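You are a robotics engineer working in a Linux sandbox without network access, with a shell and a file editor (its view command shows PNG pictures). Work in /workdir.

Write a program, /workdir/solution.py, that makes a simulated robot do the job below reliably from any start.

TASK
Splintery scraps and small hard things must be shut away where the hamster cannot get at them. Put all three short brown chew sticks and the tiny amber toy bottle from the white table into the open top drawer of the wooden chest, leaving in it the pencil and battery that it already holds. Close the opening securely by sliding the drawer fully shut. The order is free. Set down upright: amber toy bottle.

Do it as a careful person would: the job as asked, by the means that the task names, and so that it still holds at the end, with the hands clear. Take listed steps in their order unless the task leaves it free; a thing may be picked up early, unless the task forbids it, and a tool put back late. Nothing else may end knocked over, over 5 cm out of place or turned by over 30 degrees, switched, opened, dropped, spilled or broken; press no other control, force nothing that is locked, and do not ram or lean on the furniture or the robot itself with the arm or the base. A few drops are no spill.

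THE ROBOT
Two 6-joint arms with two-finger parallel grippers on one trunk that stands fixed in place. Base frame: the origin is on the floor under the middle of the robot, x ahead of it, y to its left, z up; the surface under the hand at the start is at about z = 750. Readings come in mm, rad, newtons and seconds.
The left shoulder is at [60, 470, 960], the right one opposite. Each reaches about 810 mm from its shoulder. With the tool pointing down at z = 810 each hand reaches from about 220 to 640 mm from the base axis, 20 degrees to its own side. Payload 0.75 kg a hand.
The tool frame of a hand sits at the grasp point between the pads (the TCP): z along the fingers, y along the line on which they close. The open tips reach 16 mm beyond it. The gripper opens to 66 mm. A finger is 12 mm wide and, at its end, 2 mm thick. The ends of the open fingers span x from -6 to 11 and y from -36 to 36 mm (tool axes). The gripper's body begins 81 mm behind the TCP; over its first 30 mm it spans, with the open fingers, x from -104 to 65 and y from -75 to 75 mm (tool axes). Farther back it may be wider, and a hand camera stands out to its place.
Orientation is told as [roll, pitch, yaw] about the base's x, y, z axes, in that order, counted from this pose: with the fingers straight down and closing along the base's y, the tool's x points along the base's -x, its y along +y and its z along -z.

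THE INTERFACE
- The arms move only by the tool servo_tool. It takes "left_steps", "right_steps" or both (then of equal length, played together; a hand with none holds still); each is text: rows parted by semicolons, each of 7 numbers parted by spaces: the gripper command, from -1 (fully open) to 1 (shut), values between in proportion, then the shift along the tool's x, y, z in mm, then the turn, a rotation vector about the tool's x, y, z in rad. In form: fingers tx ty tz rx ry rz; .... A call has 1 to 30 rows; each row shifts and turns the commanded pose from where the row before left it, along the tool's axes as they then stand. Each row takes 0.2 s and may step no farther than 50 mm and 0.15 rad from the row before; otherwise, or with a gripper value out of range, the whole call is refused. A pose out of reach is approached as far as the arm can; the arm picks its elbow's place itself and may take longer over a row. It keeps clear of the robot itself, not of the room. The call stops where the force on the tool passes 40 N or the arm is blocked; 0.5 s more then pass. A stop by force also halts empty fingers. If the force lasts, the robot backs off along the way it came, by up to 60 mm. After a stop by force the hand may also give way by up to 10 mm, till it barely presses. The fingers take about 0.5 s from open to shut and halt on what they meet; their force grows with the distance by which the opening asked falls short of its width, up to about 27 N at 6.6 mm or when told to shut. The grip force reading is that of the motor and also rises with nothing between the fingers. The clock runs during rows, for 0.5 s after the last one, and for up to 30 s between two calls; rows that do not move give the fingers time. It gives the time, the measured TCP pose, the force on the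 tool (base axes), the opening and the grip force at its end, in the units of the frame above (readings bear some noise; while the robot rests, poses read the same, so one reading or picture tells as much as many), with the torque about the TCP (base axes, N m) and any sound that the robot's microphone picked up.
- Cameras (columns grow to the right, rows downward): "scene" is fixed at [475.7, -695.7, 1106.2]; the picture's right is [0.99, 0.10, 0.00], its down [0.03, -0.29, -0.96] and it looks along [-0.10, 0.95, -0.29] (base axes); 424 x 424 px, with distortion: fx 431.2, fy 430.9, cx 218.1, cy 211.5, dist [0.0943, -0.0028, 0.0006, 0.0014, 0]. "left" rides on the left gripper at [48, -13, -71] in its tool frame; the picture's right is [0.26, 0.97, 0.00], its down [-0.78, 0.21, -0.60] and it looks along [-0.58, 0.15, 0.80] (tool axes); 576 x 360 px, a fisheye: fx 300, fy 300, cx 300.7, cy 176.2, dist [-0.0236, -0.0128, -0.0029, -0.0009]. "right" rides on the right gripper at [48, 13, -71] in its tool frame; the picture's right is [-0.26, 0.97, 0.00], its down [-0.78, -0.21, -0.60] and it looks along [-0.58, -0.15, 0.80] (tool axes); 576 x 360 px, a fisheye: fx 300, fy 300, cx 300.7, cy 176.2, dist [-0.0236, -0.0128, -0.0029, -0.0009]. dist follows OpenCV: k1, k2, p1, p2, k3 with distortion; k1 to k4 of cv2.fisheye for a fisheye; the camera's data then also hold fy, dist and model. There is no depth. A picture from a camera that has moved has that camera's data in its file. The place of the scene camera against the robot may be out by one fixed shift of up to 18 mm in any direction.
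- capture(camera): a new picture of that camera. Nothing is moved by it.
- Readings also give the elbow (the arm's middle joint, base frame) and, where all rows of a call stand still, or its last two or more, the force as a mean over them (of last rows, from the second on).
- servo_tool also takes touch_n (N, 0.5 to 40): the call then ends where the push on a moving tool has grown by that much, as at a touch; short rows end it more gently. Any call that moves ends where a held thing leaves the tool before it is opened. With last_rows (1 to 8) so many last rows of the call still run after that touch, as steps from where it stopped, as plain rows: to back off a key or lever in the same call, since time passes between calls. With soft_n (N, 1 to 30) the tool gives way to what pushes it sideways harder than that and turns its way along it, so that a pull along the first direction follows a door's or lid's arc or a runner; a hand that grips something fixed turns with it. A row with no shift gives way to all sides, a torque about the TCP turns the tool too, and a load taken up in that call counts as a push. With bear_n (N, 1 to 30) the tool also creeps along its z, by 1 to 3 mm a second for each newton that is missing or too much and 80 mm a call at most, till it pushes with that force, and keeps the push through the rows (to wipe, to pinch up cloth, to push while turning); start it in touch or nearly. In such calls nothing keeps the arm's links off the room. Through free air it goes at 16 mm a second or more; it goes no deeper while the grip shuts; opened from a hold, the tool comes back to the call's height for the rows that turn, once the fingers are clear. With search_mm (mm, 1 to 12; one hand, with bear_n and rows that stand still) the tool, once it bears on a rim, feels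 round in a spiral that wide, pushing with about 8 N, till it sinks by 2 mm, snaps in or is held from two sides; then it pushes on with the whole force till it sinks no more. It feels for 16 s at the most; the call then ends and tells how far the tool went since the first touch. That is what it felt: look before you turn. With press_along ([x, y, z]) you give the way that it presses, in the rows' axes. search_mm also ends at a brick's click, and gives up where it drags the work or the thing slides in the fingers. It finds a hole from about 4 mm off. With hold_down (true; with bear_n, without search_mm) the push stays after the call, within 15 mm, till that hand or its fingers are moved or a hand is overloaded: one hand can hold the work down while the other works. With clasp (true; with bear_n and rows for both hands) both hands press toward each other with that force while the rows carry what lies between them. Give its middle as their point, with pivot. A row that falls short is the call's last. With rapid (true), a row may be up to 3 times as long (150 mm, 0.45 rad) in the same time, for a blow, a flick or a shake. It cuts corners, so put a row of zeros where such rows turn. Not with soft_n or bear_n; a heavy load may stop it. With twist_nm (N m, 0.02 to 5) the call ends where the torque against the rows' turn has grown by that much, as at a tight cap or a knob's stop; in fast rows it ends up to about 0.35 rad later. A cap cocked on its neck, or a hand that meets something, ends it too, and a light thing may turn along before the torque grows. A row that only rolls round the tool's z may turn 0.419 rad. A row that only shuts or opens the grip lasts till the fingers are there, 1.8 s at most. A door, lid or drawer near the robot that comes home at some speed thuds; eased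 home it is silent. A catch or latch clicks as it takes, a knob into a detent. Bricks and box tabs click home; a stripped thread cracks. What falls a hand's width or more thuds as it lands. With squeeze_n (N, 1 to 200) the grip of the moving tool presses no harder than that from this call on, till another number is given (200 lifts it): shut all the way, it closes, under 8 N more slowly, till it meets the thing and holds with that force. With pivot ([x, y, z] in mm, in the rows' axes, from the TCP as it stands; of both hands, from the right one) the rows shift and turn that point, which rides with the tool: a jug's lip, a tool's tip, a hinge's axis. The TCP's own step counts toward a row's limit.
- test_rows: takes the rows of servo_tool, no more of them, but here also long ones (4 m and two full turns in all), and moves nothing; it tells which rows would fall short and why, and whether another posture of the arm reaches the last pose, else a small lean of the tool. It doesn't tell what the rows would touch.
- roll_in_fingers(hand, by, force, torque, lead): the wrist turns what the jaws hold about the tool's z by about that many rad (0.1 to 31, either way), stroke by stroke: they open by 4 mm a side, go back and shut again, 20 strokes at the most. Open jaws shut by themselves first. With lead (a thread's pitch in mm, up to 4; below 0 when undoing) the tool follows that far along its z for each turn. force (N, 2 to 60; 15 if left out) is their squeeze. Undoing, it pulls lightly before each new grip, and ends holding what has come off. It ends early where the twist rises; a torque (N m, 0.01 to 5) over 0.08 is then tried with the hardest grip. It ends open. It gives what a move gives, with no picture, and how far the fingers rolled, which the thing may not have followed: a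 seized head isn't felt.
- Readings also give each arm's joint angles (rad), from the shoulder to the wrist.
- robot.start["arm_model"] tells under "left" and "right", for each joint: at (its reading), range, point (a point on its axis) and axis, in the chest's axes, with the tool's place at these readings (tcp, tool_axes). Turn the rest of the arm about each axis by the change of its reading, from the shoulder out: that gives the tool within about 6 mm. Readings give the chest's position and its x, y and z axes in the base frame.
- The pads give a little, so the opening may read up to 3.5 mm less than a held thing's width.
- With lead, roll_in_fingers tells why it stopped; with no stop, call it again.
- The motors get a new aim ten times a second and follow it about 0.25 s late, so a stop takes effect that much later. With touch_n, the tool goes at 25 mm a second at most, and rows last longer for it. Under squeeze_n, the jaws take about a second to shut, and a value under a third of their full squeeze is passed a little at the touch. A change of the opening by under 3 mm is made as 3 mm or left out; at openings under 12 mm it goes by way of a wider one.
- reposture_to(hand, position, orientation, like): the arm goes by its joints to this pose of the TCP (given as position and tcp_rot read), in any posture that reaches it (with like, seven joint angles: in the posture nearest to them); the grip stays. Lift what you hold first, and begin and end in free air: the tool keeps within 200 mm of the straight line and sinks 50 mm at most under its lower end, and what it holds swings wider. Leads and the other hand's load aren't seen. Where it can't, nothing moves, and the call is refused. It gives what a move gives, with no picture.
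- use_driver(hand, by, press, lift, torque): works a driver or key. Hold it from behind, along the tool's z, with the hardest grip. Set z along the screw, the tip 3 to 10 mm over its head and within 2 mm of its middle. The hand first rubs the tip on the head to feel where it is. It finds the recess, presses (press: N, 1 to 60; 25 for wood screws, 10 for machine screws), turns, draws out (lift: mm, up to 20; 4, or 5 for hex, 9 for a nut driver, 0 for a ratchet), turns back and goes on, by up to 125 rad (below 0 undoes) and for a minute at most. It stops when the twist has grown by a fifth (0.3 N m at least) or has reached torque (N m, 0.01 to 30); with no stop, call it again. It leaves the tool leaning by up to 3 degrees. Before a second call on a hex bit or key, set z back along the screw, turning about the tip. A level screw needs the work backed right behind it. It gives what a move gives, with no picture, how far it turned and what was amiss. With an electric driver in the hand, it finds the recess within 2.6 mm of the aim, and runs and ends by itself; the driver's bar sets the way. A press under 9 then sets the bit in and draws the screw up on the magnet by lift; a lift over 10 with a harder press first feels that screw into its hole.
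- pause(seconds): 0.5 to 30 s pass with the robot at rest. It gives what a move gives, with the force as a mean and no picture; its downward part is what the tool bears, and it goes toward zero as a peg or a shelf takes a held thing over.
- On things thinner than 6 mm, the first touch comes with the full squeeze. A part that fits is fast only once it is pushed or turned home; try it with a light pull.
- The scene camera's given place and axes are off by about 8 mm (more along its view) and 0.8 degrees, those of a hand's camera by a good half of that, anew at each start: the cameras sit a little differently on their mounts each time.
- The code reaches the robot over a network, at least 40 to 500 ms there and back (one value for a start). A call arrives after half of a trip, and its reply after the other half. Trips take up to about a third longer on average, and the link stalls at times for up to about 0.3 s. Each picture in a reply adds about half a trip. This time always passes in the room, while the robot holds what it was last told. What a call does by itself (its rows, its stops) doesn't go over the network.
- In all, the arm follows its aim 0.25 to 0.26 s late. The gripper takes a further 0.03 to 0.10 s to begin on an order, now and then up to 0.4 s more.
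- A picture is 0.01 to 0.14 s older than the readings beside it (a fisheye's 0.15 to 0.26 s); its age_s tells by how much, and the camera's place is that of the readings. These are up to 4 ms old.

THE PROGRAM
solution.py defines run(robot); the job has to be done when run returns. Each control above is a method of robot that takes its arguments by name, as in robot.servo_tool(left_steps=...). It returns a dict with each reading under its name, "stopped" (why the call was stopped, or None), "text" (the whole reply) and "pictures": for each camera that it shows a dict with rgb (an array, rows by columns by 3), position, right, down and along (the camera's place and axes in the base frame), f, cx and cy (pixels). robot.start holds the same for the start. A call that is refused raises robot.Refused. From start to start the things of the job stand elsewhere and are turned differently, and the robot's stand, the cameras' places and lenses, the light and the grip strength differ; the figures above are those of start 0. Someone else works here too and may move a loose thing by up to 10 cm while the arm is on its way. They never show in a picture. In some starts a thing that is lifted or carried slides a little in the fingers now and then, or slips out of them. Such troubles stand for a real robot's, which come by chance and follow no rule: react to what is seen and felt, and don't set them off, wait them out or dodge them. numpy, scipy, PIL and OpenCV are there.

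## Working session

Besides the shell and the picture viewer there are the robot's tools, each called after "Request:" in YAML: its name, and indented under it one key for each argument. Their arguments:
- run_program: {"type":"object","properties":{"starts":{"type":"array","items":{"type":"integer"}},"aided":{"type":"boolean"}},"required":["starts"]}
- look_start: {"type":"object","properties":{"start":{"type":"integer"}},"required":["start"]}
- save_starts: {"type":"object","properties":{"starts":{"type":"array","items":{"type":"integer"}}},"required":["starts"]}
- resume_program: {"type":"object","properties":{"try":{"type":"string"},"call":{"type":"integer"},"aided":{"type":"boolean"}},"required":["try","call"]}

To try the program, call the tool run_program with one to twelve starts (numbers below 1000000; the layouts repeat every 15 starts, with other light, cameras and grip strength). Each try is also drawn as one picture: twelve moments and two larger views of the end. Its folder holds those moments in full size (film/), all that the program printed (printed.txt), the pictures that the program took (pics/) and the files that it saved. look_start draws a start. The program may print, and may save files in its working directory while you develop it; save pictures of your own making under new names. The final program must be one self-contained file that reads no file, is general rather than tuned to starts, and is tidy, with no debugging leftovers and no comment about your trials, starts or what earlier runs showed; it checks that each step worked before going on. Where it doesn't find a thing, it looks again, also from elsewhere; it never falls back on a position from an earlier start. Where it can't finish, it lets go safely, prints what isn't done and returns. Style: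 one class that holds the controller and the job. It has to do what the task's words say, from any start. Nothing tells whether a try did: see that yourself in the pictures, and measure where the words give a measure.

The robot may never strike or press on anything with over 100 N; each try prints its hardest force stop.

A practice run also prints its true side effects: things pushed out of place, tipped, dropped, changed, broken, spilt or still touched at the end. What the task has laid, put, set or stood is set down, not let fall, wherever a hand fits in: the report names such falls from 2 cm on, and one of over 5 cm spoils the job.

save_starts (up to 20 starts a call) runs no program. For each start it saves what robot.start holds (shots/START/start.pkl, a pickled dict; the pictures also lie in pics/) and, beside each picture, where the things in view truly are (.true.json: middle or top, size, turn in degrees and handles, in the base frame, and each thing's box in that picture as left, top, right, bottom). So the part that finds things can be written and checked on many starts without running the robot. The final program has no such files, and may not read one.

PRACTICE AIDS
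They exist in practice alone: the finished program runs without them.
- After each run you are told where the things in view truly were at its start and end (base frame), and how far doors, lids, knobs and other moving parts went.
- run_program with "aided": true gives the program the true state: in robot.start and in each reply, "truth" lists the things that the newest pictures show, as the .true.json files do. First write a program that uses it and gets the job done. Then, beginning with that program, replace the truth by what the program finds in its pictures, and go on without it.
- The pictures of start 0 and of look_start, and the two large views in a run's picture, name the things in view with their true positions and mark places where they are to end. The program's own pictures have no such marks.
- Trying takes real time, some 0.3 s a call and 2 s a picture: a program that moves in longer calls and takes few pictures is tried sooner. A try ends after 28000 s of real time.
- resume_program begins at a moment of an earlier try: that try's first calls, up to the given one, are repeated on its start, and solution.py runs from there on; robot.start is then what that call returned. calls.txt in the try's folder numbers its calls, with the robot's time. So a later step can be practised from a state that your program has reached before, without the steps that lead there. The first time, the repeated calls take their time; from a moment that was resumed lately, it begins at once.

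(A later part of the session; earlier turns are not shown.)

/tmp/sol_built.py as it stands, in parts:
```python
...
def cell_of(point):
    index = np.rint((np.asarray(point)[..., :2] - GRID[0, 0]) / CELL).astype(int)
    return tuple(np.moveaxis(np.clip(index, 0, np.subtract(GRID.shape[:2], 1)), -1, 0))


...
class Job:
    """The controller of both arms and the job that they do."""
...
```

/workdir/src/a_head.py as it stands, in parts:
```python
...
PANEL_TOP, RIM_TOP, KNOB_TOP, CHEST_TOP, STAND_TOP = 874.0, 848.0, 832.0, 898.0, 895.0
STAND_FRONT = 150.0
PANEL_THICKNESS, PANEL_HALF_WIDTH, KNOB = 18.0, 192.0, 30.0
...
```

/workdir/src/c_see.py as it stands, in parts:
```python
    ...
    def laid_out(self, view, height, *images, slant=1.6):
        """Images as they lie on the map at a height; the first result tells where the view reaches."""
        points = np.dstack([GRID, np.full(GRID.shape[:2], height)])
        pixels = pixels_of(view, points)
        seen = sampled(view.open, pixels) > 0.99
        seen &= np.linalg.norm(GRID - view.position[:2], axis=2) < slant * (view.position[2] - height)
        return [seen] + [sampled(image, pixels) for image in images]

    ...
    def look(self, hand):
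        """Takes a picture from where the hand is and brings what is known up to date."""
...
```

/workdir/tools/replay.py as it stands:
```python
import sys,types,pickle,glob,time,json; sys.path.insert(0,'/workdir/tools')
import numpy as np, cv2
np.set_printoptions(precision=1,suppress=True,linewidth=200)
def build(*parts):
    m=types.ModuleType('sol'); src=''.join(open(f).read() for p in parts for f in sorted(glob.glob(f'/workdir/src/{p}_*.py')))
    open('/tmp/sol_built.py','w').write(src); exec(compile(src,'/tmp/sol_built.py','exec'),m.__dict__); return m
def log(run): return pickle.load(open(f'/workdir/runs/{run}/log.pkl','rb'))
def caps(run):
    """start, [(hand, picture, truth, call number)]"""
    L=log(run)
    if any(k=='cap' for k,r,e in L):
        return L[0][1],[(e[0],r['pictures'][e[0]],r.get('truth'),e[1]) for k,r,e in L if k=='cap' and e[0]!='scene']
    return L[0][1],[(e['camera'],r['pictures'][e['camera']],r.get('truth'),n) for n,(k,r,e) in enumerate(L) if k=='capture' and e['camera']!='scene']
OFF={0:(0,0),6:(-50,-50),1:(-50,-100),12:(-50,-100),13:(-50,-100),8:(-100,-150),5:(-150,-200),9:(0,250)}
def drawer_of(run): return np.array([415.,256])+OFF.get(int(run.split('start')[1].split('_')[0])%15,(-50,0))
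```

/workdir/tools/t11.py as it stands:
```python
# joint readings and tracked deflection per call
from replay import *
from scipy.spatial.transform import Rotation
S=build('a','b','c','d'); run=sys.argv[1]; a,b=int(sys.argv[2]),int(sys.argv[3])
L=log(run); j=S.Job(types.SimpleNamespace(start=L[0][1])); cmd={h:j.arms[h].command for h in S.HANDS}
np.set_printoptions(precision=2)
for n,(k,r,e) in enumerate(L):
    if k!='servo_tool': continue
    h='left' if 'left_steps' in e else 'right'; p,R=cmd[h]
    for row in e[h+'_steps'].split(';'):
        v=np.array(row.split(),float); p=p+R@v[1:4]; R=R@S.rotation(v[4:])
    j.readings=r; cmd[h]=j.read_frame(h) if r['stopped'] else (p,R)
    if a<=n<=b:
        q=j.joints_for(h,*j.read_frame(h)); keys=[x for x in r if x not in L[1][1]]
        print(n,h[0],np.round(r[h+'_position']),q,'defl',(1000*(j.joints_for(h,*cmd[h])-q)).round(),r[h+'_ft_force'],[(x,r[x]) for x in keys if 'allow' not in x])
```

```bash
cd /workdir; python3 tools/t8.py $(seq 0 14) > /tmp/p150.txt; sed -i 's/^STAND_FRONT = 150.0/STAND_FRONT = 168.0/' src/a_head.py; python3 tools/t8.py $(seq 0 14) > /tmp/p168.txt; cat /tmp/p168.txt; diff <(cut -d' ' -f1,3- /tmp/p150.txt) <(cut -d' ' -f1,3- /tmp/p168.txt) | grep '^<'
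```

```text
0 1.2s B: r>t p0 c4(-95,-296) l>d p5 c1(125,-56) | S: r>t p0 c5(-75,-296) l>d p-10 c2(105,24) | S: r>t p25 c7(-75,-296) l>d p5 c2(105,84) | S: l>d p35 s-30 r10 c13(245,64)
1 1.0s B: r>t p0 c7(-85,-296) l>d p25 c3(115,-96) | S: l>d p35 s-7 r-9 c8(95,-16) | S: r>t p0 c8(-65,-316) l>d p30 c4(95,44) | S: r>t p-10 s0 r-5 c10(-65,-316) l>d p30 c5(235,64)
2 1.2s B: r>t p-10 c4(-85,-316) l>d p5 c1(115,24) | S: r>t p0 c4(-85,-316) l>d p5 c1(115,-56) | S: r>t p0 s0 r-5 c7(-65,-296) l>d p-5 c3(95,84) | S: r>t p40 s37 r14 c20(-5,-316) l>d p15 c4(235,64)
3 1.3s B: l>d p15 c4(135,-76) | S: l>d p0 c1(115,4) | S: r>t p0 c5(-65,-296) l>d p-5 c2(95,84) | S: r>t p20 c8(-65,-336) l>d p15 c4(235,64)
4 1.2s B: r>t p10 c4(-85,-316) l>d p5 c1(115,24) | S: l>d p35 s-7 r0 c3(95,-76) | S: l>d p-10 s0 r-5 c4(95,84) | S: r>t p0 c6(-65,-296) l>d p0 c3(155,-76)
5 1.1s B: r>d p5 c1(115,-56) | S: r>d p20 s7 r-5 c5(115,24) | S: r>d p10 c7(175,-96) | S: r>d p40 c10(235,44)
6 1.1s B: r>t p0 c5(-85,-306) l>d p15 c1(115,-86) | S: r>t p0 c5(-85,-326) l>d p20 c2(115,-6) | S: r>t p0 c7(-85,-326) l>d p-20 s-7 r0 c3(95,74) | S: r>t p15 s-7 r-5 c9(-85,-326) l>d p20 c4(235,54)
7 1.2s B: l>d p5 c1(115,24) | S: r>t p10 s14 r0 c5(-85,-316) l>d p5 c1(115,-56) | S: r>t p35 s29 r9 c15(-65,-296) l>d p-5 s0 r-5 c3(95,84) | S: r>t p10 c7(-85,-336) l>d p15 c4(235,64)
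8 1.1s B: r>d p5 c4(105,-106) | S: r>d p30 c7(125,-26) | S: r>t p-5 c16(-35,-326) l>d p45 s-7 r5 c10(225,14) | S: r>t p15 s7 r10 c22(-35,-326) l>d p45 s-7 r5 c13(225,94)
9 1.3s B: l>d p5 c1(125,-46) | S: l>d p-5 c1(105,34) | S: l>d p15 c4(225,74) | S: l>d p15 c4(105,94)
10 1.3s B: l>d p5 c1(115,24) | S: l>d p35 s7 r0 c4(95,-76) | S: r>t p15 c7(-65,-296) l>d p-5 c3(95,84) | S: r>t p5 c7(-65,-296) l>d p0 c3(155,-76)
11 1.3s B: l>d p30 c4(95,-76) | S: l>d p15 c2(115,4) | S: r>t p10 s7 r10 c8(-65,-296) l>d p-5 c2(95,64) | S: r>t p5 c6(-85,-336) l>d p10 c3(155,-76)
12 1.1s B: l>d p25 c2(115,-96) | S: l>d p35 s-30 r-5 c8(95,-16) | S: r>t p0 c8(-65,-316) l>d p30 c4(95,44) | S: r>t p25 s7 r0 c11(-65,-316) l>d p30 c5(235,64)
13 1.2s B: r>t p0 c5(-85,-296) l>d p25 c2(115,-96) | S: r>t p0 c7(-65,-316) l>d p30 c3(95,-16) | S: r>t p15 c9(-65,-316) l>d p30 c4(95,44) | S: r>t p0 c9(-65,-316) l>d p30 c5(235,64)
14 1.4s B: r>t p0 c4(-85,-316) l>d p5 c1(115,24) | S: l>d p5 s0 r-5 c2(115,-56) | S: r>t p20 s7 r5 c8(-65,-296) l>d p-5 c3(95,84) | S: r>t p20 s7 r0 c8(-65,-336) l>d p15 c4(235,64)
< 1 B: r>t p0 c5(-105,-296) l>d p25 c2(115,-96) | S: r>t p0 c8(-105,-316) l>d p30 c3(95,-16) | S: r>t p0 c8(-85,-316) l>d p30 c4(95,44) | S: r>t p-10 s0 r-5 c9(-85,-316) l>d p30 c5(235,64)
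< 3 B: l>d p15 c4(135,-76) | S: l>d p0 c1(115,4) | S: r>t p0 c5(-65,-296) l>d p-5 c2(95,84) | S: r>t p20 c8(-85,-336) l>d p15 c4(235,64)
< 4 B: r>t p15 c4(-85,-316) l>d p5 c1(115,24) | S: l>d p35 s-7 r0 c3(95,-76) | S: l>d p-10 s0 r-5 c4(95,84) | S: r>t p0 c6(-65,-296) l>d p0 c3(155,-76)
< 5 B: r>d p5 c1(115,-56) | S: r>d p20 c4(115,24) | S: r>d p10 c7(175,-96) | S: r>d p40 c10(235,44)
< 6 B: r>t p0 c4(-85,-306) l>d p15 c1(115,-86) | S: r>t p0 c5(-105,-326) l>d p20 c2(115,-6) | S: r>t p0 c6(-105,-326) l>d p-15 s0 r-5 c3(95,74) | S: r>t p15 s-7 r-5 c9(-105,-326) l>d p20 c4(235,54)
< 7 B: l>d p5 c1(115,24) | S: r>t p20 s7 r0 c5(-85,-316) l>d p5 c1(115,-56) | S: r>t p35 s29 r9 c15(-45,-296) l>d p-5 c3(95,84) | S: r>t p10 c7(-105,-336) l>d p15 c4(235,64)
< 8 B: r>d p5 c4(105,-106) | S: r>d p30 c7(125,-26) | S: r>t p-5 c16(-35,-326) l>d p45 s-7 r5 c10(225,14) | S: r>t p20 s14 r5 c20(-35,-306) l>d p35 s14 r-9 c10(85,34)
< 10 B: l>d p5 c1(115,24) | S: l>d p35 s7 r0 c4(95,-76) | S: r>t p15 c7(-85,-316) l>d p-5 c3(95,84) | S: r>t p5 c7(-65,-296) l>d p0 c3(155,-76)
< 11 B: l>d p30 c4(95,-76) | S: l>d p15 c2(115,4) | S: r>t p10 s7 r10 c8(-85,-316) l>d p-5 c2(95,64) | S: r>t p5 c6(-105,-336) l>d p10 c3(155,-76)
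< 12 B: l>d p25 c2(115,-96) | S: l>d p30 s-14 r-5 c5(95,-16) | S: r>t p0 c8(-85,-316) l>d p30 c4(95,44) | S: r>t p25 s7 r0 c11(-65,-316) l>d p30 c5(235,64)
< 13 B: r>t p0 c5(-105,-296) l>d p25 c2(115,-96) | S: r>t p0 c6(-85,-316) l>d p30 c3(95,-16) | S: r>t p15 c8(-85,-316) l>d p30 c4(95,44) | S: r>t p0 c9(-85,-316) l>d p30 c5(235,64)
< 14 B: r>t p0 c4(-85,-316) l>d p5 c1(115,24) | S: l>d p5 s0 r-5 c2(115,-56) | S: r>t p20 s7 r5 c8(-85,-316) l>d p-5 c3(95,84) | S: r>t p20 s7 r0 c8(-85,-336) l>d p15 c4(235,64)
```

```bash
cd /workdir; ls runs; grep -v '^   \.' runs/013_start8/say.txt | cut -c1-200 | head -90
```

```text
002_start0
003_start0
003_start6
003_start7
006_start7
007_start11
008_start0
008_start12
008_start5
008_start8
008_start9
009_start9
010_start9
011_start9
012_start0
012_start2
013_start2
013_start3
013_start5
013_start7
013_start8
013_start9
014_start0
#4 t4 look left [ 248.   47. 1125.] st1[ 7.  -5.4] st1[ 9.1 -7.9] bt1[ 8.6 -9.1] / 3
drawer [322. 102.] 0.0 353.0 0.39 0.52
#7 t8 look left [ 280.   56. 1105.] st2[ 6.8 -9. ] bt2[  6.6 -10.7] / 3
#10 t13 look left [ 265.   84. 1100.] st2[  6.1 -10.4] / 3
#13 t17 look left [ 370.  137. 1107.] st3[  8.1 -13.5] bt3[  8.  -15.6] / 3
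drawer [320.  98.] 0.0 347.0 0.55 0.61
#16 t22 look left [ 341.  192. 1031.] / 3
#19 t26 look left [ 346.   97. 1038.] / 3
#22 t30 look left [ 417.  149. 1027.] / 3
#26 t37 look right [ 275. -316.  989.] st3[ 8.  -9.5] st4[  9.8 -10. ] bt4[  9.5 -10.7] / 3
#31 t42 look right [ 186. -325.  989.] ft1[  50.3 -236.7] / 4
#36 t48 look right [ 407. -285.  992.] st5[ 3.6 -9.3] st1[  5.9 -12.3] bt5[ 2.6 -9.3] ft1[  22.3 -226.4] / 5
#39 t52 look right [ 337. -306.  990.] st6[ 3.7 -9. ] bt6[ 2.5 -9.1] ft2[  22.  -227.8] / 5
#42 t56 look right [ 325. -378.  953.] bt7[ 2.2 -8. ] / 5
#45 t60 look right [ 323. -453.  990.] st7[ 2.  -9.1] bt8[ 0.4 -9.2] / 5
#49 t70 look left [291. -22. 991.] st4[ 0.1 -7.1] st8[ 2.3 -8.8] bt9[ 0.7 -9. ] / 5
#52 t74 look left [256. -60. 953.] st5[-0.1 -6.7] st9[ 2.2 -8.2] / 5
#55 t77 look left [139. -97. 995.] st6[-0.6 -6.4] st10[ 1.8 -7.5] bt10[ 0.4 -8. ] / 5
drawer [318. 102.] -0.5 347.0 0.54 0.61
errors [-0.2  0.3 -0.4 -0.8 -0.4 -0.1] [-1.3  0.3 -0.1  0.7  1.6  0.9] [True, True]
plan bottle table [ 439.4 -317. ] right>drawer pitch 5 skew 40 roll 0 cost 3.0 [420.   0.] 90.0
#59 t92 look right [ 385. -362.  895.] st11[ 1.6 -7.3] bt11[ 0.1 -7.7] / 5
plan bottle table [ 439.1 -316.7] right>drawer pitch 5 skew 59 roll 0 cost 3.1 [420.   0.] 90.0
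#69 t104 touch right 1.7 err [ 0.1 -0.7  1.8] F [-1.8, 0.2, 10.3]
#70 t106 fingers right 0 11.4 14.9
#87 t123 touch right -0.1 err [ 2.2  1.6 -0.1] F [4.9, 6.3, 9.7]
#94 t130 look right [ 435. -125.  937.] / 5
#98 t134 look right [415. -95. 973.] bd2[ 7.2 -6.2] / 5
plan stick table [ 447.4 -243.2] right>drawer pitch 25 skew 0 roll 0 cost 6.9 [460.  60.] 60.0
#101 t140 look right [ 422. -308.  902.] st12[ 1.3 -7.2] / 5
plan stick table [ 447.3 -243.2] right>drawer pitch 25 skew 0 roll 0 cost 6.7 [460.  60.] 75.0
#111 t153 touch right 0.6 err [ 0.2 -0.7  0.6] F [-7.8, -3.4, 8.8]
#112 t155 fingers right 0 10.1 16.3
#130 t172 touch right -1.0 err [ 0.5  0.9 -1. ] F [-13.0, -16.7, 4.5]
#137 t179 look right [404. -51. 943.] sd2[ 6.9 -7.5] bd3[ 5.9 -6. ] / 5
plan stick table [ 341.1 -306.9] right>drawer pitch 35 skew 0 roll 0 cost 11.5 [440. 120.] -105.0
#141 t188 look right [ 325. -239.  904.] st7[-1.6 -5. ] / 5
plan stick table [ 340.4 -306. ] right>drawer pitch 35 skew 0 roll 0 cost 10.6 [440. 120.] -105.0
#153 t202 touch right 1.5 err [ 1.7 -0.3  1.6] F [-4.9, -2.6, 11.8]
#154 t205 fingers right 0 10.1 14.4
#164 t219 touch right 13.3 err [-1.8 -1.1 12.8] F [-13.6, -20.3, 2.1]
#171 t226 look right [348. -11. 976.] sd2[ 7.8 -6.8] sd3[ 7.6 -6.9] / 5
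plan stick table [ 624.8 -206. ] right>table pitch 10 skew -7 roll 10 cost 24.2 [ 240. -220.] -90.0
#175 t235 look right [ 570. -163.  899.] st2[  1.1 -10.4] / 5
plan stick table [ 622.1 -206.4] right>table pitch 10 skew 7 roll 10 cost 22.5 [ 240. -220.] -90.0
#186 t248 touch right 2.5 err [-0.5 -1.1  2.4] F [15.3, 8.6, 4.5]
#187 t250 fingers right 20 20.2 0.1
#191 t253 fingers right 0 10.1 13.6
#207 t271 touch right 3.4 err [-1.2 -1.5  2.9] F [0.9, 1.1, -3.7]
#215 t279 look right [ 265. -299.  899.] st2[ 1.5 -3.5] / 5
plan stick table [ 240.5 -221.5] left>drawer pitch 45 skew 0 roll 0 cost 12.9 [560. 160.] 15.0
#220 t292 look left [232. -40. 955.] st3[ 1.  -2.2] / 5
plan stick table [ 240.  -220.2] left>drawer pitch 45 skew 0 roll -5 cost 10.5 [560. 160.] 15.0
#228 t303 touch left 18.8 err [-0.2  0.7 18.8] F [-5.9, 19.4, 4.8]
SETBACK the fingers came down on something beside the stick
plan stick table [ 240.  -220.2] left>drawer pitch 45 skew 0 roll -5 cost 10.5 [560. 160.] 15.0
#234 t312 look left [237. -30. 965.] st4[ 0.9 -2.3] / 5
plan stick table [ 239.9 -220.3] left>drawer pitch 45 skew 0 roll -5 cost 10.5 [560. 160.] 15.0
#244 t324 touch left 20.6 err [ 2.3 -0.6 20.3] F [-3.9, 13.2, 4.2]
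SETBACK the fingers came down on something beside the stick
plan stick table [ 239.9 -220.3] left>drawer pitch 45 skew 0 roll -5 cost 10.5 [560. 160.] 15.0
#250 t333 look left [234. -27. 967.] st5[ 0.8 -2.4] / 5
plan stick table [ 239.8 -220.4] left>drawer pitch 45 skew 0 roll -5 cost 10.6 [560. 160.] 15.0
#260 t345 touch left 19.6 err [-1.8  0.1 19.4] F [-1.8, 6.3, 3.0]
SETBACK the fingers came down on something beside the stick
plan stick table [ 239.8 -220.4] left>drawer pitch 45 skew 0 roll -5 cost 10.6 [560. 160.] 15.0
#266 t354 look left [227. -25. 960.] st6[ 0.8 -2.4] / 5
plan stick table [ 239.8 -220.4] left>drawer pitch 45 skew 0 roll -5 cost 10.6 [560. 160.] 15.0
#277 t367 touch left 19.0 err [ 0.1  3.1 18.3] F [-7.4, 19.6, 3.9]
SETBACK the fingers came down on something beside the stick
plan stick table [ 239.8 -220.4] left>drawer pitch 45 skew 0 roll -5 cost 10.6 [560. 160.] 15.0
#283 t376 look left [233. -34. 951.] st7[ 0.8 -2.4] / 5
plan stick table [ 239.8 -220.4] left>drawer pitch 45 skew 0 roll -5 cost 10.6 [560. 160.] 15.0
#294 t389 touch left 20.4 err [-3.7  5.4 21. ] F [-9.0, 23.7, 4.3]
SETBACK the fingers came down on something beside the stick
plan stick table [ 239.8 -220.4] left>drawer pitch 45 skew 0 roll -5 cost 10.6 [560. 160.] 15.0
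#300 t398 look left [230. -49. 954.] st8[ 0.8 -2.5] / 5
plan stick table [ 239.8 -220.5] left>drawer pitch 45 skew 0 roll -5 cost 10.6 [560. 160.] 15.0
#311 t412 touch left 18.7 err [-1.9 12.2 19.7] F [-8.4, 20.1, 4.4]
SETBACK the fingers came down on something beside the stick
plan stick table [ 239.8 -220.5] left>drawer pitch 45 skew 0 roll -5 cost 10.6 [560. 160.] 15.0
SETBACK the left hand did not get where it was sent
plan stick table [ 239.8 -220.5] left>drawer pitch 45 skew 0 roll -5 cost 10.6 [560. 160.] 15.0
#320 t425 look left [236. -22. 972.] st9[ 0.8 -2.6] / 5
plan stick table [ 239.8 -220.6] left>drawer pitch 45 skew 0 roll -5 cost 10.6 [560. 160.] 15.0
#330 t440 touch left 18.5 err [-6.9 18.8 18.3] F [2.3, -7.5, -1.2]
SETBACK the fingers came down on something beside the stick
plan stick table [ 239.8 -220.6] left>drawer pitch 45 skew 0 roll -5 cost 10.6 [560. 160.] 15.0
SETBACK the left hand did not get where it was sent
plan stick table [ 239.8 -220.6] left>drawer pitch 45 skew 0 roll -5 cost 10.6 [560. 160.] 15.0
```

```bash
cd /workdir; cat > tools/t13.py <<'E'
from replay import *
import collections
for run in sys.argv[1:]:
    L=log(run); base=set(L[1][1]); c=collections.defaultdict(list)
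    for n,(k,r,e) in enumerate(L):
        if k!='servo_tool': continue
        for x in r:
            if x not in base or x=='stopped' and r[x]: c[(x[:70],str(r[x])[:150] if x in('stopped',) or 'sound' in x else '')].append(n)
    print(run,len(L))
    for k,v in c.items(): print('   ',k,v[:12],len(v))
E
python3 tools/t13.py 012_start0 012_start2 013_start2 013_start3 013_start5 013_start7 013_start8 013_start9 | cut -c1-260
```

```text
012_start0 343
    ("left joints allow a turn about the tool's z of", '') [2, 3, 5, 6, 8, 9, 11, 12, 14, 15, 17, 34] 173
    ('left_mean force', '') [3, 6, 9, 12, 15, 19, 22, 25, 28, 31, 35, 39] 61
    ('right_mean force', '') [3, 6, 9, 12, 15, 19, 22, 25, 28, 31, 35, 39] 61
    ('stopped', 'stopped in row 2 (left hand): the force on the tool passed its limit at 40 N (the readings are from after the stop); the commanded pose is now the mea') [292] 1
    ('text', '') [292] 1
    ('stops so far', '') [292, 293, 294, 295, 296, 297, 299, 300, 302, 303, 304, 305] 47
    ('stopped in row 2 (left hand)', '') [292] 1
012_start2 311
    ("left joints allow a turn about the tool's z of", '') [2, 3, 5, 6, 8, 9, 11, 12, 14, 15, 17, 34] 142
    ('left_mean force', '') [3, 6, 9, 12, 15, 19, 22, 25, 28, 31, 35, 38] 71
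    ('right_mean force', '') [3, 6, 9, 12, 15, 19, 22, 25, 28, 31, 35, 38] 71
013_start2 410
    ("left joints allow a turn about the tool's z of", '') [2, 3, 5, 6, 8, 9, 11, 12, 14, 15, 17, 18] 214
    ('left_mean force', '') [3, 6, 9, 12, 15, 18, 22, 25, 28, 31, 34, 38] 67
    ('right_mean force', '') [3, 6, 9, 12, 15, 18, 22, 25, 28, 31, 34, 38] 67
    ('left hand out of reach, approached as far as the arm can', '') [374] 1
    ('heard', '') [396] 1
013_start3 382
    ("left joints allow a turn about the tool's z of", '') [2, 3, 5, 6, 8, 9, 11, 12, 14, 15, 17, 18] 250
    ('left_mean force', '') [3, 6, 9, 12, 15, 18, 21, 25, 28, 31, 34, 37] 66
    ('right_mean force', '') [3, 6, 9, 12, 15, 18, 21, 25, 28, 31, 34, 37] 66
    ('heard', '') [367] 1
013_start5 278
    ("left joints allow a turn about the tool's z of", '') [2, 3, 5, 6, 8, 9, 11, 12, 14, 15, 17, 18] 84
    ('left_mean force', '') [3, 6, 9, 12, 15, 18, 21, 25, 30, 35, 38, 41] 42
    ('right_mean force', '') [3, 6, 9, 12, 15, 18, 21, 25, 30, 35, 38, 41] 42
    ('stopped', 'stopped in row 14 (left hand): the force on the tool passed its limit at 52 N (the readings are from after the stop); the commanded pose is now the me') [232] 1
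    ('text', '') [232] 1
    ('stops so far', '') [232, 233, 234, 235, 236, 237, 238, 239, 240, 241, 242, 243] 46
    ('stopped in row 14 (left hand)', '') [232] 1
    ('heard', '') [264] 1
013_start7 375
    ("left joints allow a turn about the tool's z of", '') [2, 3, 5, 6, 8, 9, 11, 12, 14, 15, 17, 18] 217
    ('left_mean force', '') [3, 6, 9, 12, 15, 18, 22, 25, 28, 31, 34, 38] 60
    ('right_mean force', '') [3, 6, 9, 12, 15, 18, 22, 25, 28, 31, 34, 38] 60
    ('stopped', 'stopped in row 4 (left hand): the force on the tool passed its limit at 42 N (the readings are from after the stop); the commanded pose is now the mea') [331] 1
    ('text', '') [331, 333] 2
    ('stops so far', '') [331, 332, 333, 334, 335, 336, 337, 338, 339, 340, 341, 342] 44
    ('stopped in row 4 (left hand)', '') [331] 1
    ('stopped', 'stopped in row 3 (left hand): the force on the tool passed its limit at 42 N (the readings are from after the stop); the commanded pose is now the mea') [333] 1
    ('stopped in row 3 (left hand)', '') [333] 1
    ('heard', '') [361] 1
013_start8 355
    ("left joints allow a turn about the tool's z of", '') [2, 3, 5, 6, 8, 9, 11, 12, 14, 15, 17, 18] 151
    ('left_mean force', '') [3, 6, 9, 12, 15, 18, 21, 25, 30, 35, 38, 41] 66
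    ('right_mean force', '') [3, 6, 9, 12, 15, 18, 21, 25, 30, 35, 38, 41] 66
    ('left hand out of reach, approached as far as the arm can', '') [225, 240, 241, 255, 256, 257, 272, 273, 274, 289, 290, 291] 26
013_start9 252
    ("left joints allow a turn about the tool's z of", '') [2, 3, 5, 6, 8, 9, 11, 12, 14, 15, 17, 18] 214
    ('left_mean force', '') [3, 6, 9, 12, 15, 18, 21, 25, 28, 31, 34, 37] 42
    ('right_mean force', '') [3, 6, 9, 12, 15, 18, 21, 25, 28, 31, 34, 37] 42
    ('stopped', 'stopped in row 1 (left hand): the force on the tool passed its limit at 40 N (the readings are from after the stop); the commanded pose is now the mea') [234] 1
    ('text', '') [234, 241] 2
    ('stops so far', '') [234, 235, 236, 237, 238, 239, 240, 241, 242, 243, 244, 245] 18
    ('stopped in row 1 (left hand)', '') [234, 241] 2
    ('heard', '') [239] 1
    ('stopped', 'stopped in row 1 (left hand): the force on the tool passed its limit at 49 N (the readings are from after the stop); the commanded pose is now the mea') [241] 1
```

```bash
cd /workdir; for r in 013_start5 013_start7 013_start9 013_start2; do echo == $r; grep -n -E 'stroke|!!|SETBACK' runs/$r/say.txt | cut -c1-170; done; python3 - <<'E'
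import sys; sys.path.insert(0,'tools')
from replay import *
for run,n in (('013_start2',396),('013_start3',367),('013_start5',264),('013_start7',361),('013_start9',239)):
    print(run,log(run)[n][1]['heard'])
print(log('013_start5')[232][1]['text'])
E
python3 tools/t11.py 013_start5 229 234 | cut -c1-150; python3 tools/t11.py 013_start7 328 335| cut -c1-150;  python3 tools/t11.py 013_start2 372 376| cut -c1-150
```

```text
== 013_start5
209:#227 t365 stroke [59.8  0. ] False left 298.3 [298.9] F [-24.5, -3.7, 5.4]
210:   !! 232 stopped in row 14 (left hand): the force on the tool passed its limit at 52 N (the readings are from after the stop); the commanded pose is now the measured
211:SETBACK the left arm stopped: stopped in row 14 (left hand): the force on the tool passed its limit at 52 N (the readings are from after the stop); the commanded pose
214:#237 t422 stroke [64.1  0. ] False left 244.1 [244.1] F [-24.7, 7.1, 10.9]
218:#240 t428 stroke [50.5  0. ] False left 202.6 [202.4] F [-21.8, 5.2, 11.9]
222:#243 t435 stroke [53.5  0. ] False left 158.0 [156.1] F [-14.8, -0.5, 10.5]
226:#246 t442 stroke [58.  0.] False left 110.8 [107.1] F [-17.0, 3.1, 9.0]
230:#249 t450 stroke [34.4  0. ] False left 85.0 [82.8] F [-17.8, 2.1, 10.2]
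234:#252 t457 stroke [43.  0.] False left 52.6 [48.3] F [-19.4, 4.4, 9.8]
249:#266 t475 stroke [66.6 30. ] True left 3.7 [-0.0] F [-24.9, 5.4, 16.1]
258:#274 t484 stroke [17.7 30. ] True left 3.7 [-0.0] F [-10.3, 2.2, 9.2]
== 013_start7
312:   !! 331 stopped in row 4 (left hand): the force on the tool passed its limit at 42 N (the readings are from after the stop); the commanded pose is now the measured 
313:SETBACK the left arm stopped: stopped in row 4 (left hand): the force on the tool passed its limit at 42 N (the readings are from after the stop); the commanded pose 
315:   !! 333 stopped in row 3 (left hand): the force on the tool passed its limit at 42 N (the readings are from after the stop); the commanded pose is now the measured 
316:SETBACK the left arm stopped: stopped in row 3 (left hand): the force on the tool passed its limit at 42 N (the readings are from after the stop); the commanded pose 
320:#337 t537 stroke [55.4  0. ] False left 269.0 [266.4] F [-16.8, -3.5, 8.0]
324:#341 t551 stroke [56.7  0. ] False left 217.1 [211.5] F [-24.8, 0.6, 7.6]
328:#344 t559 stroke [58.4  0. ] False left 168.4 [162.8] F [-24.2, 5.8, 7.6]
332:#347 t567 stroke [63.2  0. ] False left 110.5 [104.9] F [-16.1, 6.3, 8.0]
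336:#350 t575 stroke [34.2  0. ] False left 79.2 [73.8] F [-8.1, 2.4, 9.2]
340:#353 t581 stroke [37.2  0. ] False left 45.1 [40.1] F [-22.4, 6.1, 9.2]
351:#363 t595 stroke [59.1 30. ] True left 4.8 [-0.0] F [-23.2, 6.2, 18.4]
360:#371 t604 stroke [18.8 30. ] True left 4.8 [-0.0] F [-20.6, 4.5, 17.9]
364:SETBACK the left hand did not get where it was sent
== 013_start9
199:#215 t290 stroke [60.6  0. ] False left 296.8 [287.2] F [-32.0, 2.0, 9.7]
203:#218 t297 stroke [63.7  0. ] False left 244.9 [234.9] F [-33.0, 1.2, 7.0]
207:#221 t304 stroke [50.7  0. ] False left 200.0 [190.0] F [-19.0, 0.3, 9.7]
211:#224 t311 stroke [52.7  0. ] False left 150.9 [141.2] F [-15.4, -0.3, 9.6]
215:#227 t318 stroke [54.4  0. ] False left 99.4 [89.8] F [-15.5, -0.9, 9.3]
219:#230 t326 stroke [57.4  0. ] False left 45.4 [35.9] F [-20.9, 1.2, 8.9]
223:   !! 234 stopped in row 1 (left hand): the force on the tool passed its limit at 40 N (the readings are from after the stop); the commanded pose is now the measured 
224:SETBACK the left arm stopped: stopped in row 1 (left hand): the force on the tool passed its limit at 40 N (the readings are from after the stop); the commanded pose 
225:#234 t333 stroke [59.4 30. ] True left 15.9 [4.2] F [-11.3, 1.0, -0.7]
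232:   !! 241 stopped in row 1 (left hand): the force on the tool passed its limit at 49 N (the readings are from after the stop); the commanded pose is now the measured 
233:SETBACK the left arm stopped: stopped in row 1 (left hand): the force on the tool passed its limit at 49 N (the readings are from after the stop); the commanded pose 
234:#241 t341 stroke [29.9 30. ] True left 8.9 [-0.0] F [11.9, -1.2, 2.2]
242:#248 t347 stroke [22.9 30. ] True left 8.9 [-0.0] F [-18.0, 2.6, 17.8]
== 013_start2
352:#373 t587 stroke [60.2  0. ] False left 292.5 [283.3] F [-18.1, -4.6, 10.0]
356:#377 t600 stroke [62.6  0. ] False left 236.7 [230.1] F [-28.4, 0.9, 11.3]
360:#380 t607 stroke [64.9  0. ] False left 183.8 [175.2] F [-27.1, 6.4, 8.1]
364:#383 t614 stroke [47.3  0. ] False left 142.1 [133.4] F [-10.9, 4.2, 8.8]
368:#386 t622 stroke [50.  0.] False left 99.7 [91.3] F [-26.7, 6.5, 8.1]
372:#389 t630 stroke [57.7  0. ] False left 46.4 [38.4] F [-11.9, 4.8, 7.5]
382:#398 t643 stroke [60.4 30. ] True left 7.6 [-0.0] F [-31.0, 7.0, 17.9]
391:#406 t651 stroke [21.6 30. ] True left 7.5 [-0.0] F [-27.2, 4.0, 16.5]
013_start2 click
013_start3 click
013_start5 click
013_start7 click
013_start9 click
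time: 395.4
left_position: [324.1, 278.4, 819.9]
left_tcp_rot: [-0.628, -0.007, 1.274]
left_ft_force: [-1.8, 5.5, -1.5]
left_wrist_torque: [-0.05, 0.18, -0.17]
left_opening: 0.0
left_grip_force: 0.1
left_joint angles: [0.808, 0.103, 0.0, 2.594, -1.941, 0.318, -2.332]
left_elbow: [122.0, 404.9, 1251.9]
right_position: [283.1, -467.6, 1035.0]
right_tcp_rot: [0.026, 0.01, 0.026]
right_ft_force: [-0.2, -0.3, 1.0]
right_wrist_torque: [0.01, 0.25, 0.05]
right_opening: 65.9
right_grip_force: 0.0
right_joint angles: [-0.012, -0.44, 0.0, 2.084, 0.026, 1.508, -0.042]
right_elbow: [-14.0, -469.1, 1257.0]
left joints allow a turn about the tool's z of: [0.698, -5.411]
chest position: [0.1, 0.1, 960.1]
chest axes: [[1.0, -0.0002, 0.0], [0.0002, 1.0, 0.0], [0.0, 0.0, 1.0]]
stops so far: 1, the hardest at 52 N
stopped in row 14 (left hand): the force on the tool passed its limit at 52 N (the readings are from after the stop); the commanded pose is now the measured one
229 l [208. 222. 799.] [-0.83  1.25  2.34 -0.92  0.38  2.43] defl [-22.   5.   6.  55. -33. -80.] [7.0, -5.4, -5.8] []
230 l [245. 282. 789.] [-0.85  1.26  2.35  0.21  0.34  2.49] defl [ -18.   -0.    1.   96.    9. -120.] [4.4, -2.5, -8.0] []
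231 l [312. 272. 817.] [-0.85  1.27  2.36  1.48  0.31  2.4 ] defl [-23.  -1.   1.  -6.  41. -17.] [5.6, -8.2, -7.8] []
232 l [324. 278. 820.] [-0.81  1.27  2.4   1.94  0.32  2.33] defl [0. 0. 0. 0. 0. 0.] [-1.8, 5.5, -1.5] [('text', "time: 395.4\nleft_position: [324.1,
233 l [331. 278. 822.] [-0.85  1.25  2.3   1.34  0.4   1.36] defl [  8.  10. -30.  -1.   8. -25.] [-26.4, 18.7, -2.1] [('stops so far', '1, the hardes
234 l [329. 258. 833.] [-0.86  1.25  2.15  0.75  0.5   0.32] defl [ -8.  -1. -16. -11.  -6.  11.] [-12.4, 19.7, 0.5] [('stops so far', '1, the hardest
328 l [ 308.  464. 1027.] [-0.01  1.76  1.87 -0.01  1.43  0.02] defl [ -5.  21.  12.   9.   1. -11.] [12.7, -1.0, 3.4] []
329 l [ 305.  465. 1027.] [-0.01  1.76  1.88 -0.02  1.43  0.03] defl [-11.  14.   6.  12.  -1. -15.] [7.9, -1.4, 1.6] [('left_mean force', [9.59, -1.1
330 l [369. 373. 927.] [-0.3   1.65  2.23 -0.01  0.48 -0.28] defl [-10. -11.  13.  27. -14. -27.] [-0.1, -0.3, 6.4] []
331 l [378. 370. 896.] [-0.3   1.56  2.3  -0.04  0.26 -0.25] defl [0. 0. 0. 0. 0. 0.] [0.5, -0.7, -2.6] [('text', "time: 520.3\nleft_position: [378.2,
332 l [358. 371. 894.] [-0.33  1.61  2.35  0.03  0.28 -0.34] defl [ -1.  19.  10. -19. -14.  16.] [13.7, -3.3, -7.0] [('stops so far', '1, the hardest
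333 l [367. 371. 888.] [-0.31  1.57  2.35  0.02  0.22 -0.31] defl [0. 0. 0. 0. 0. 0.] [10.7, -2.7, -5.5] [('text', "time: 522.9\nleft_position: [367.0
334 l [346. 371. 888.] [-0.35  1.64  2.41  0.1   0.22 -0.43] defl [  4.   4.  -1. -22.   2.  29.] [13.3, -2.9, -6.4] [('stops so far', '2, the hardest
335 l [367. 376. 857.] [-0.29  1.46  2.35 -0.05  0.16 -0.23] defl [  4. -32. -22.  15.  -2.  -9.] [-10.9, 3.0, 3.7] [('stops so far', '2, the hardest 
372 l [352. 325. 844.] [-0.3   1.38  2.41 -1.8   0.28  1.53] defl [  3.  -6.  -8.  20. -13. -23.] [-12.6, 4.8, 10.2] []
373 l [398. 370. 838.] [-0.27  1.28  2.41 -3.05  0.32  2.82] defl [   4.   -4.   -8. 6158.    8.  107.] [-18.1, -4.6, 10.0] []
374 l [398. 371. 837.] [-0.27  1.28  2.41 -3.05  0.32  2.82] defl [ -26.   61.   53. 6109.   30.  138.] [-18.1, -5.4, 8.9] [('left hand out of reach, 
375 l [375. 327. 853.] [-0.27  1.28  2.06 -0.47  0.62  0.18] defl [-39.  73.  51.  40. -27. -64.] [-7.0, 2.9, -3.5] []
376 l [387. 352. 854.] [-0.28  1.28  2.03 -0.2   0.63 -0.1 ] defl [-38.  74.  52.  53. -16. -77.] [-9.4, 2.7, -3.2] []
```

```bash
cd /workdir; grep -n drawer runs/013_start7/say.txt | grep -v plan; sed -n 305,322p runs/013_start7/say.txt | cut -c1-170;  sed -n 358,368p runs/013_start7/say.txt | cut -c1-170; python3 - <<'E'
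import sys; sys.path.insert(0,'tools')
from replay import *
L=log('013_start7'); last=None
for n,(k,r,e) in enumerate(L):
    d=[t['now'] for t in r.get('truth') or [] if t['name'].endswith('right craft chest drawer') and t['name'].startswith('top')]
    if d and d!=last and n<340: print(n,d,end='; '); last=d
E
```

```text
4:drawer [496. 244.] -1.5 213.0 0.45 0.48
11:drawer [462. 246.] 0.0 238.0 0.32 0.61
34:drawer [388. 260.] 1.0 319.0 0.32 0.64
   . #322 t503 l [450. 318. 970.] err [ 0.4 -0.5  3.1] [-0.6 -1.   0. ] F [17.5, -7.1, 2.3]
#324 t504 look left [ 398.  319. 1040.] sd3[-2.2  8.1] sd3[-3.1 10.2] sd3[-1.5 10.4] / 5
   . #325 t507 l [453. 220. 970.] err [-1.2  3.5  7.7] [-0.  -0.2 -0.3] F [-14.7, 10.3, -4.7]
#327 t509 look left [ 404.  234. 1045.] sd4[-2.1  8.2] sd4[-1.4 10.4] bd4[-1.6  8.2] / 5
   . #328 t513 l [ 300.  470. 1030.] err [ 1.2 -1.4 -2.2] [-0.6 -0.1 -0.3] F [12.7, -1.0, 3.4]
#329 t517 fingers left 0 0.0 2.2
   . #330 t519 l [365. 382. 924.] err [ 1.  -3.1  1.1] [-0.5  0.  -0. ] F [-0.1, -0.3, 6.4]
   !! 331 stopped in row 4 (left hand): the force on the tool passed its limit at 42 N (the readings are from after the stop); the commanded pose is now the measured one 
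SETBACK the left arm stopped: stopped in row 4 (left hand): the force on the tool passed its limit at 42 N (the readings are from after the stop); the commanded pose is n
   . #332 t522 l [357. 376. 894.] err [-2.2  1.6 -2.5] [0.7 1.1 0.2] F [13.7, -3.3, -7.0]
   !! 333 stopped in row 3 (left hand): the force on the tool passed its limit at 42 N (the readings are from after the stop); the commanded pose is now the measured one 
SETBACK the left arm stopped: stopped in row 3 (left hand): the force on the tool passed its limit at 42 N (the readings are from after the stop); the commanded pose is n
   . #334 t524 l [346. 377. 886.] err [-2.7  0.4  0.2] [0.  0.  0.4] F [13.3, -2.9, -6.4]
   . #335 t526 l [365. 382. 854.] err [-0.8 -0.   1.2] [-0.3 -0.4 -0.4] F [-10.9, 3.0, 3.7]
   . #337 t537 push 65.7 F [-16.8, -3.5, 8.0] [266.4]
#337 t537 stroke [55.4  0. ] False left 269.0 [266.4] F [-16.8, -3.5, 8.0]
   . #338 t538 l [407. 376. 849.] err [ 3.3 10.9  1.3] [-0.3 -0.   1.7] F [11.5, -2.5, -8.8]
   . #340 t546 l [413. 381. 856.] err [-12.5 -31.1  -0.1] [-7.2  2.3 -4.3] F [-12.2, 3.9, 0.3]
   . #370 t603 push 0.9 F [-23.3, 3.5, 9.7] [-0.0]
   . #371 t604 push 0.6 F [-20.6, 4.5, 17.9] [-0.0]
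#371 t604 stroke [18.8 30. ] True left 4.8 [-0.0] F [-20.6, 4.5, 17.9]
   . #372 t606 l [632. 387. 819.] err [ 1.1 -4.7 -8.4] [-1.  -0.1 -1. ] F [17.9, -3.1, -8.1]
   . #373 t607 l [633. 382. 830.] err [-0.8  1.3  0.6] [ 0.5 -0.3  0.1] F [2.3, 0.4, -8.2]
   . #374 t610 l [ 300.  470. 1030.] err [ 2.  31.2  8.8] [ 5.5 -1.3  5.2] F [12.5, -0.7, 3.7]
SETBACK the left hand did not get where it was sent
#374 t610 end ft[ 517.3 -365.9] bd[498.4 200.2] sd[580.1 344.1] sd[502.9 260.2] sd[600.6 240.4]
0 [340.0]; 76 [339.4]; 152 [339.3]; 153 [339.5]; 315 [339.3]; 331 [336.1]; 333 [323.6]; 336 [305.4]; 337 [266.4]; 339 [265.0]; 
```

```bash
cd /workdir; cat tools/t10.py; cat tools/montage.py | head -20; ls runs/013_start7/pics | head -8; python3 tools/montage.py view/m.png 2 1 $(ls runs/013_start7/pics/*left.png | head -6)
```

```text
from replay import *
S=build('a','b','c','d')
for run in sys.argv[1:]:
    st,C=caps(run); rb=types.SimpleNamespace(start=st); j=S.Job(rb); D=drawer_of(run); V=[]
    for h,p,T,n in C[:13]:
        rb.capture=lambda camera:{'pictures':{h:p}}; V.append(j.look(h))
    for k in([0],[1,2],[1,2,3]):
        d=j.locate_drawer([V[i] for i in k]); print(run,k,d.pose[:2]-D,np.degrees(d.pose[2]).round(1),d.travel,'%.2f %.2f'%(d.score,d.chest))
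import sys, numpy as np
from PIL import Image, ImageDraw
out=sys.argv[1]; cols=int(sys.argv[2]); k=float(sys.argv[3]); fs=sys.argv[4:]
ims=[]
for f in fs:
    im=Image.open(f).convert('RGB'); im=im.resize((int(im.width*k),int(im.height*k)),Image.BICUBIC)
    ImageDraw.Draw(im).text((4,2),'/'.join(f.split('/')[-3:]).replace('/pics','').replace('.png',''),fill=(255,0,0)); ims.append(im)
w=max(i.width for i in ims); h=max(i.height for i in ims)
sh=Image.new('RGB',(w*cols,h*((len(ims)+cols-1)//cols)))
for i,im in enumerate(ims): sh.paste(im,(i%cols*w,i//cols*h))
sh.save(out)
000_left.json
000_left.png
000_right.json
000_right.png
000_scene.json
000_scene.png
005_left.json
005_left.png
```

View /workdir/view/m.png

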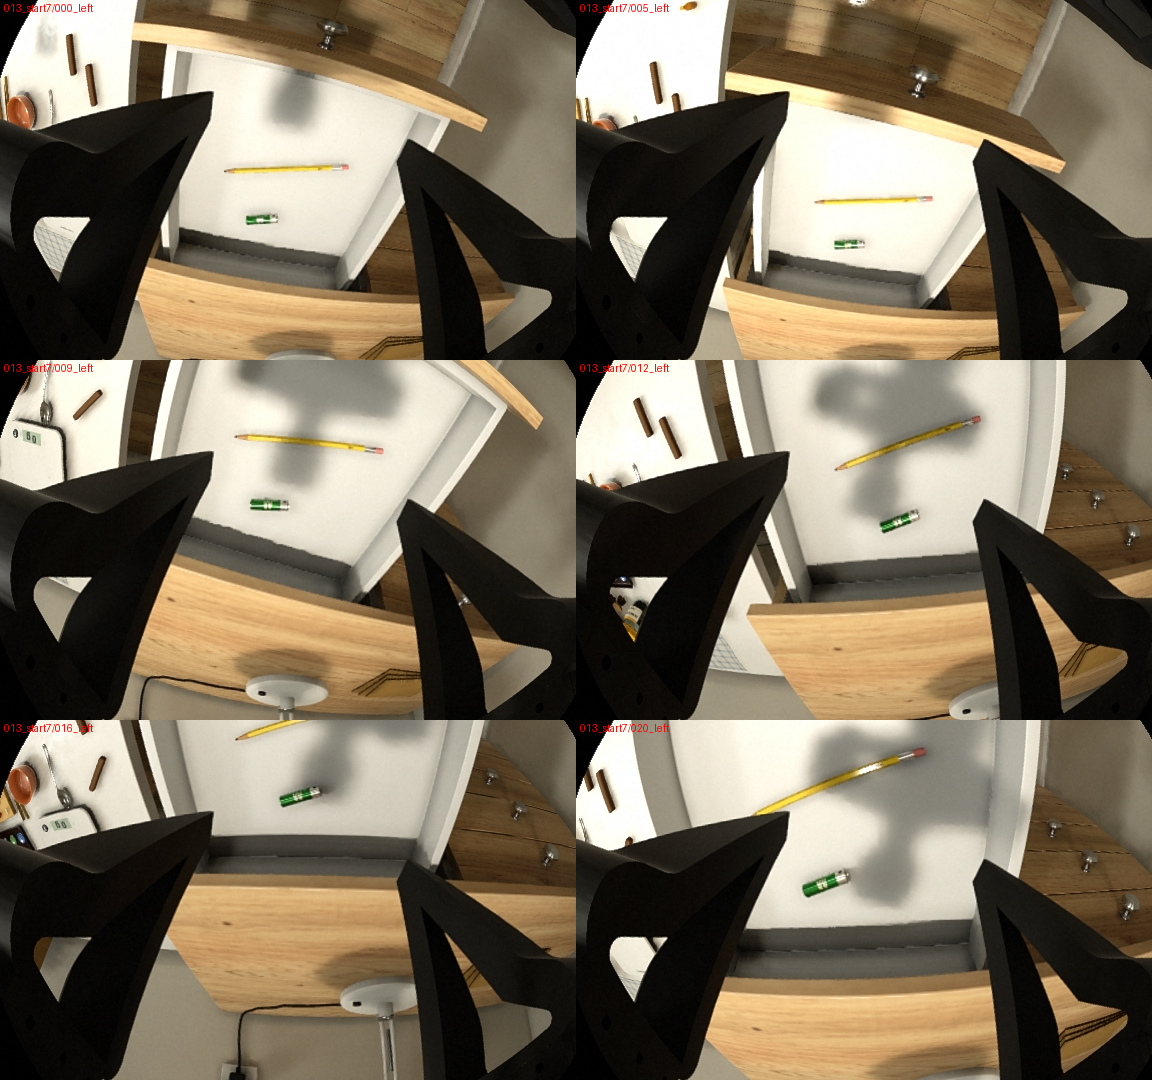

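```bash
cd /workdir; python3 tools/t10.py 013_start7 013_start2 013_start3 013_start5 013_start8 013_start9 012_start0 012_start2; cat > tools/t14.py <<'E'
from replay import *
S=build('a','b','c','d')
run=sys.argv[1]; k=int(sys.argv[2])
st,C=caps(run); rb=types.SimpleNamespace(start=st); j=S.Job(rb); D=drawer_of(run); V=[]
for h,p,T,n in C[:k+1]:
    rb.capture=lambda camera:{'pictures':{h:p}}; V.append(j.look(h))
v=V[k]; print(v.position, j.arms['left'].tips_seen); out=[]
for H in (S.RIM_TOP,S.PANEL_TOP):
    seen,*c=j.laid_out(v,H,*[v.lens['rgb'][...,i] for i in range(3)],slant=2.0)
    im=(np.dstack(c)*(0.4+0.6*seen[...,None])).astype(np.uint8)
    for x,y in ((0,-192),(0,192),(18,192),(18,-192),(31,162),(220,162),(31,-162),(220,-162)):
        i,jj=S.cell_of(D+[x,y]); cv2.circle(im,(int(jj),int(i)),1,(255,0,0),-1)
    out.append(cv2.resize(im[80:380,340:640],None,fx=2,fy=2))
cv2.imwrite('/workdir/view/m.png',np.hstack(out)[...,::-1])
E
python3 tools/t14.py 013_start7 0
```

```text
013_start7 [0] [131.   4.] 1.0 215.0 0.45 0.62
013_start7 [1, 2] [21.  6.] 0.0 322.0 0.34 0.62
013_start7 [1, 2, 3] [23.  4.] 1.0 321.0 0.32 0.63
013_start2 [0] [-3. -2.] 0.5 339.0 0.30 0.45
013_start2 [1, 2] [-1.  0.] 0.0 340.0 0.50 0.58
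013_start2 [1, 2, 3] [-1.  0.] 0.0 343.0 0.47 0.61
013_start3 [0] [-1.  4.] 0.0 335.0 0.37 0.50
013_start3 [1, 2] [-3.  4.] 0.0 333.0 0.56 0.39
013_start3 [1, 2, 3] [-3.  4.] 0.0 334.0 0.51 0.46
013_start5 [0] [3. 2.] 0.0 371.0 0.46 0.46
013_start5 [1, 2] [3. 2.] 1.0 341.0 0.53 0.58
013_start5 [1, 2, 3] [3. 2.] 1.0 343.0 0.52 0.60
013_start8 [0] [ 5. -6.] -0.5 347.0 0.39 0.51
013_start8 [1, 2] [ 3. -4.] -1.0 347.0 0.58 0.57
013_start8 [1, 2, 3] [ 3. -4.] -1.0 347.0 0.55 0.61
013_start9 [0] [ 5. -6.] 0.0 363.0 0.28 0.00
013_start9 [1, 2] [ 5. -4.] 0.0 383.0 0.39 0.41
013_start9 [1, 2, 3] [ 5. -4.] 0.0 347.0 0.42 0.44
012_start0 [0] [3. 0.] 0.0 341.0 0.50 0.38
012_start0 [1, 2] [3. 0.] 0.0 341.0 0.57 0.55
012_start0 [1, 2, 3] [5. 0.] 0.0 339.0 0.49 0.37
012_start2 [0] [-3. -2.] 0.5 339.0 0.30 0.45
012_start2 [1, 2] [-1. -2.] 1.0 341.0 0.49 0.60
012_start2 [1, 2, 3] [-1. -2.] 1.0 341.0 0.41 0.53
[ 265.1  170.8 1123.9] True
```

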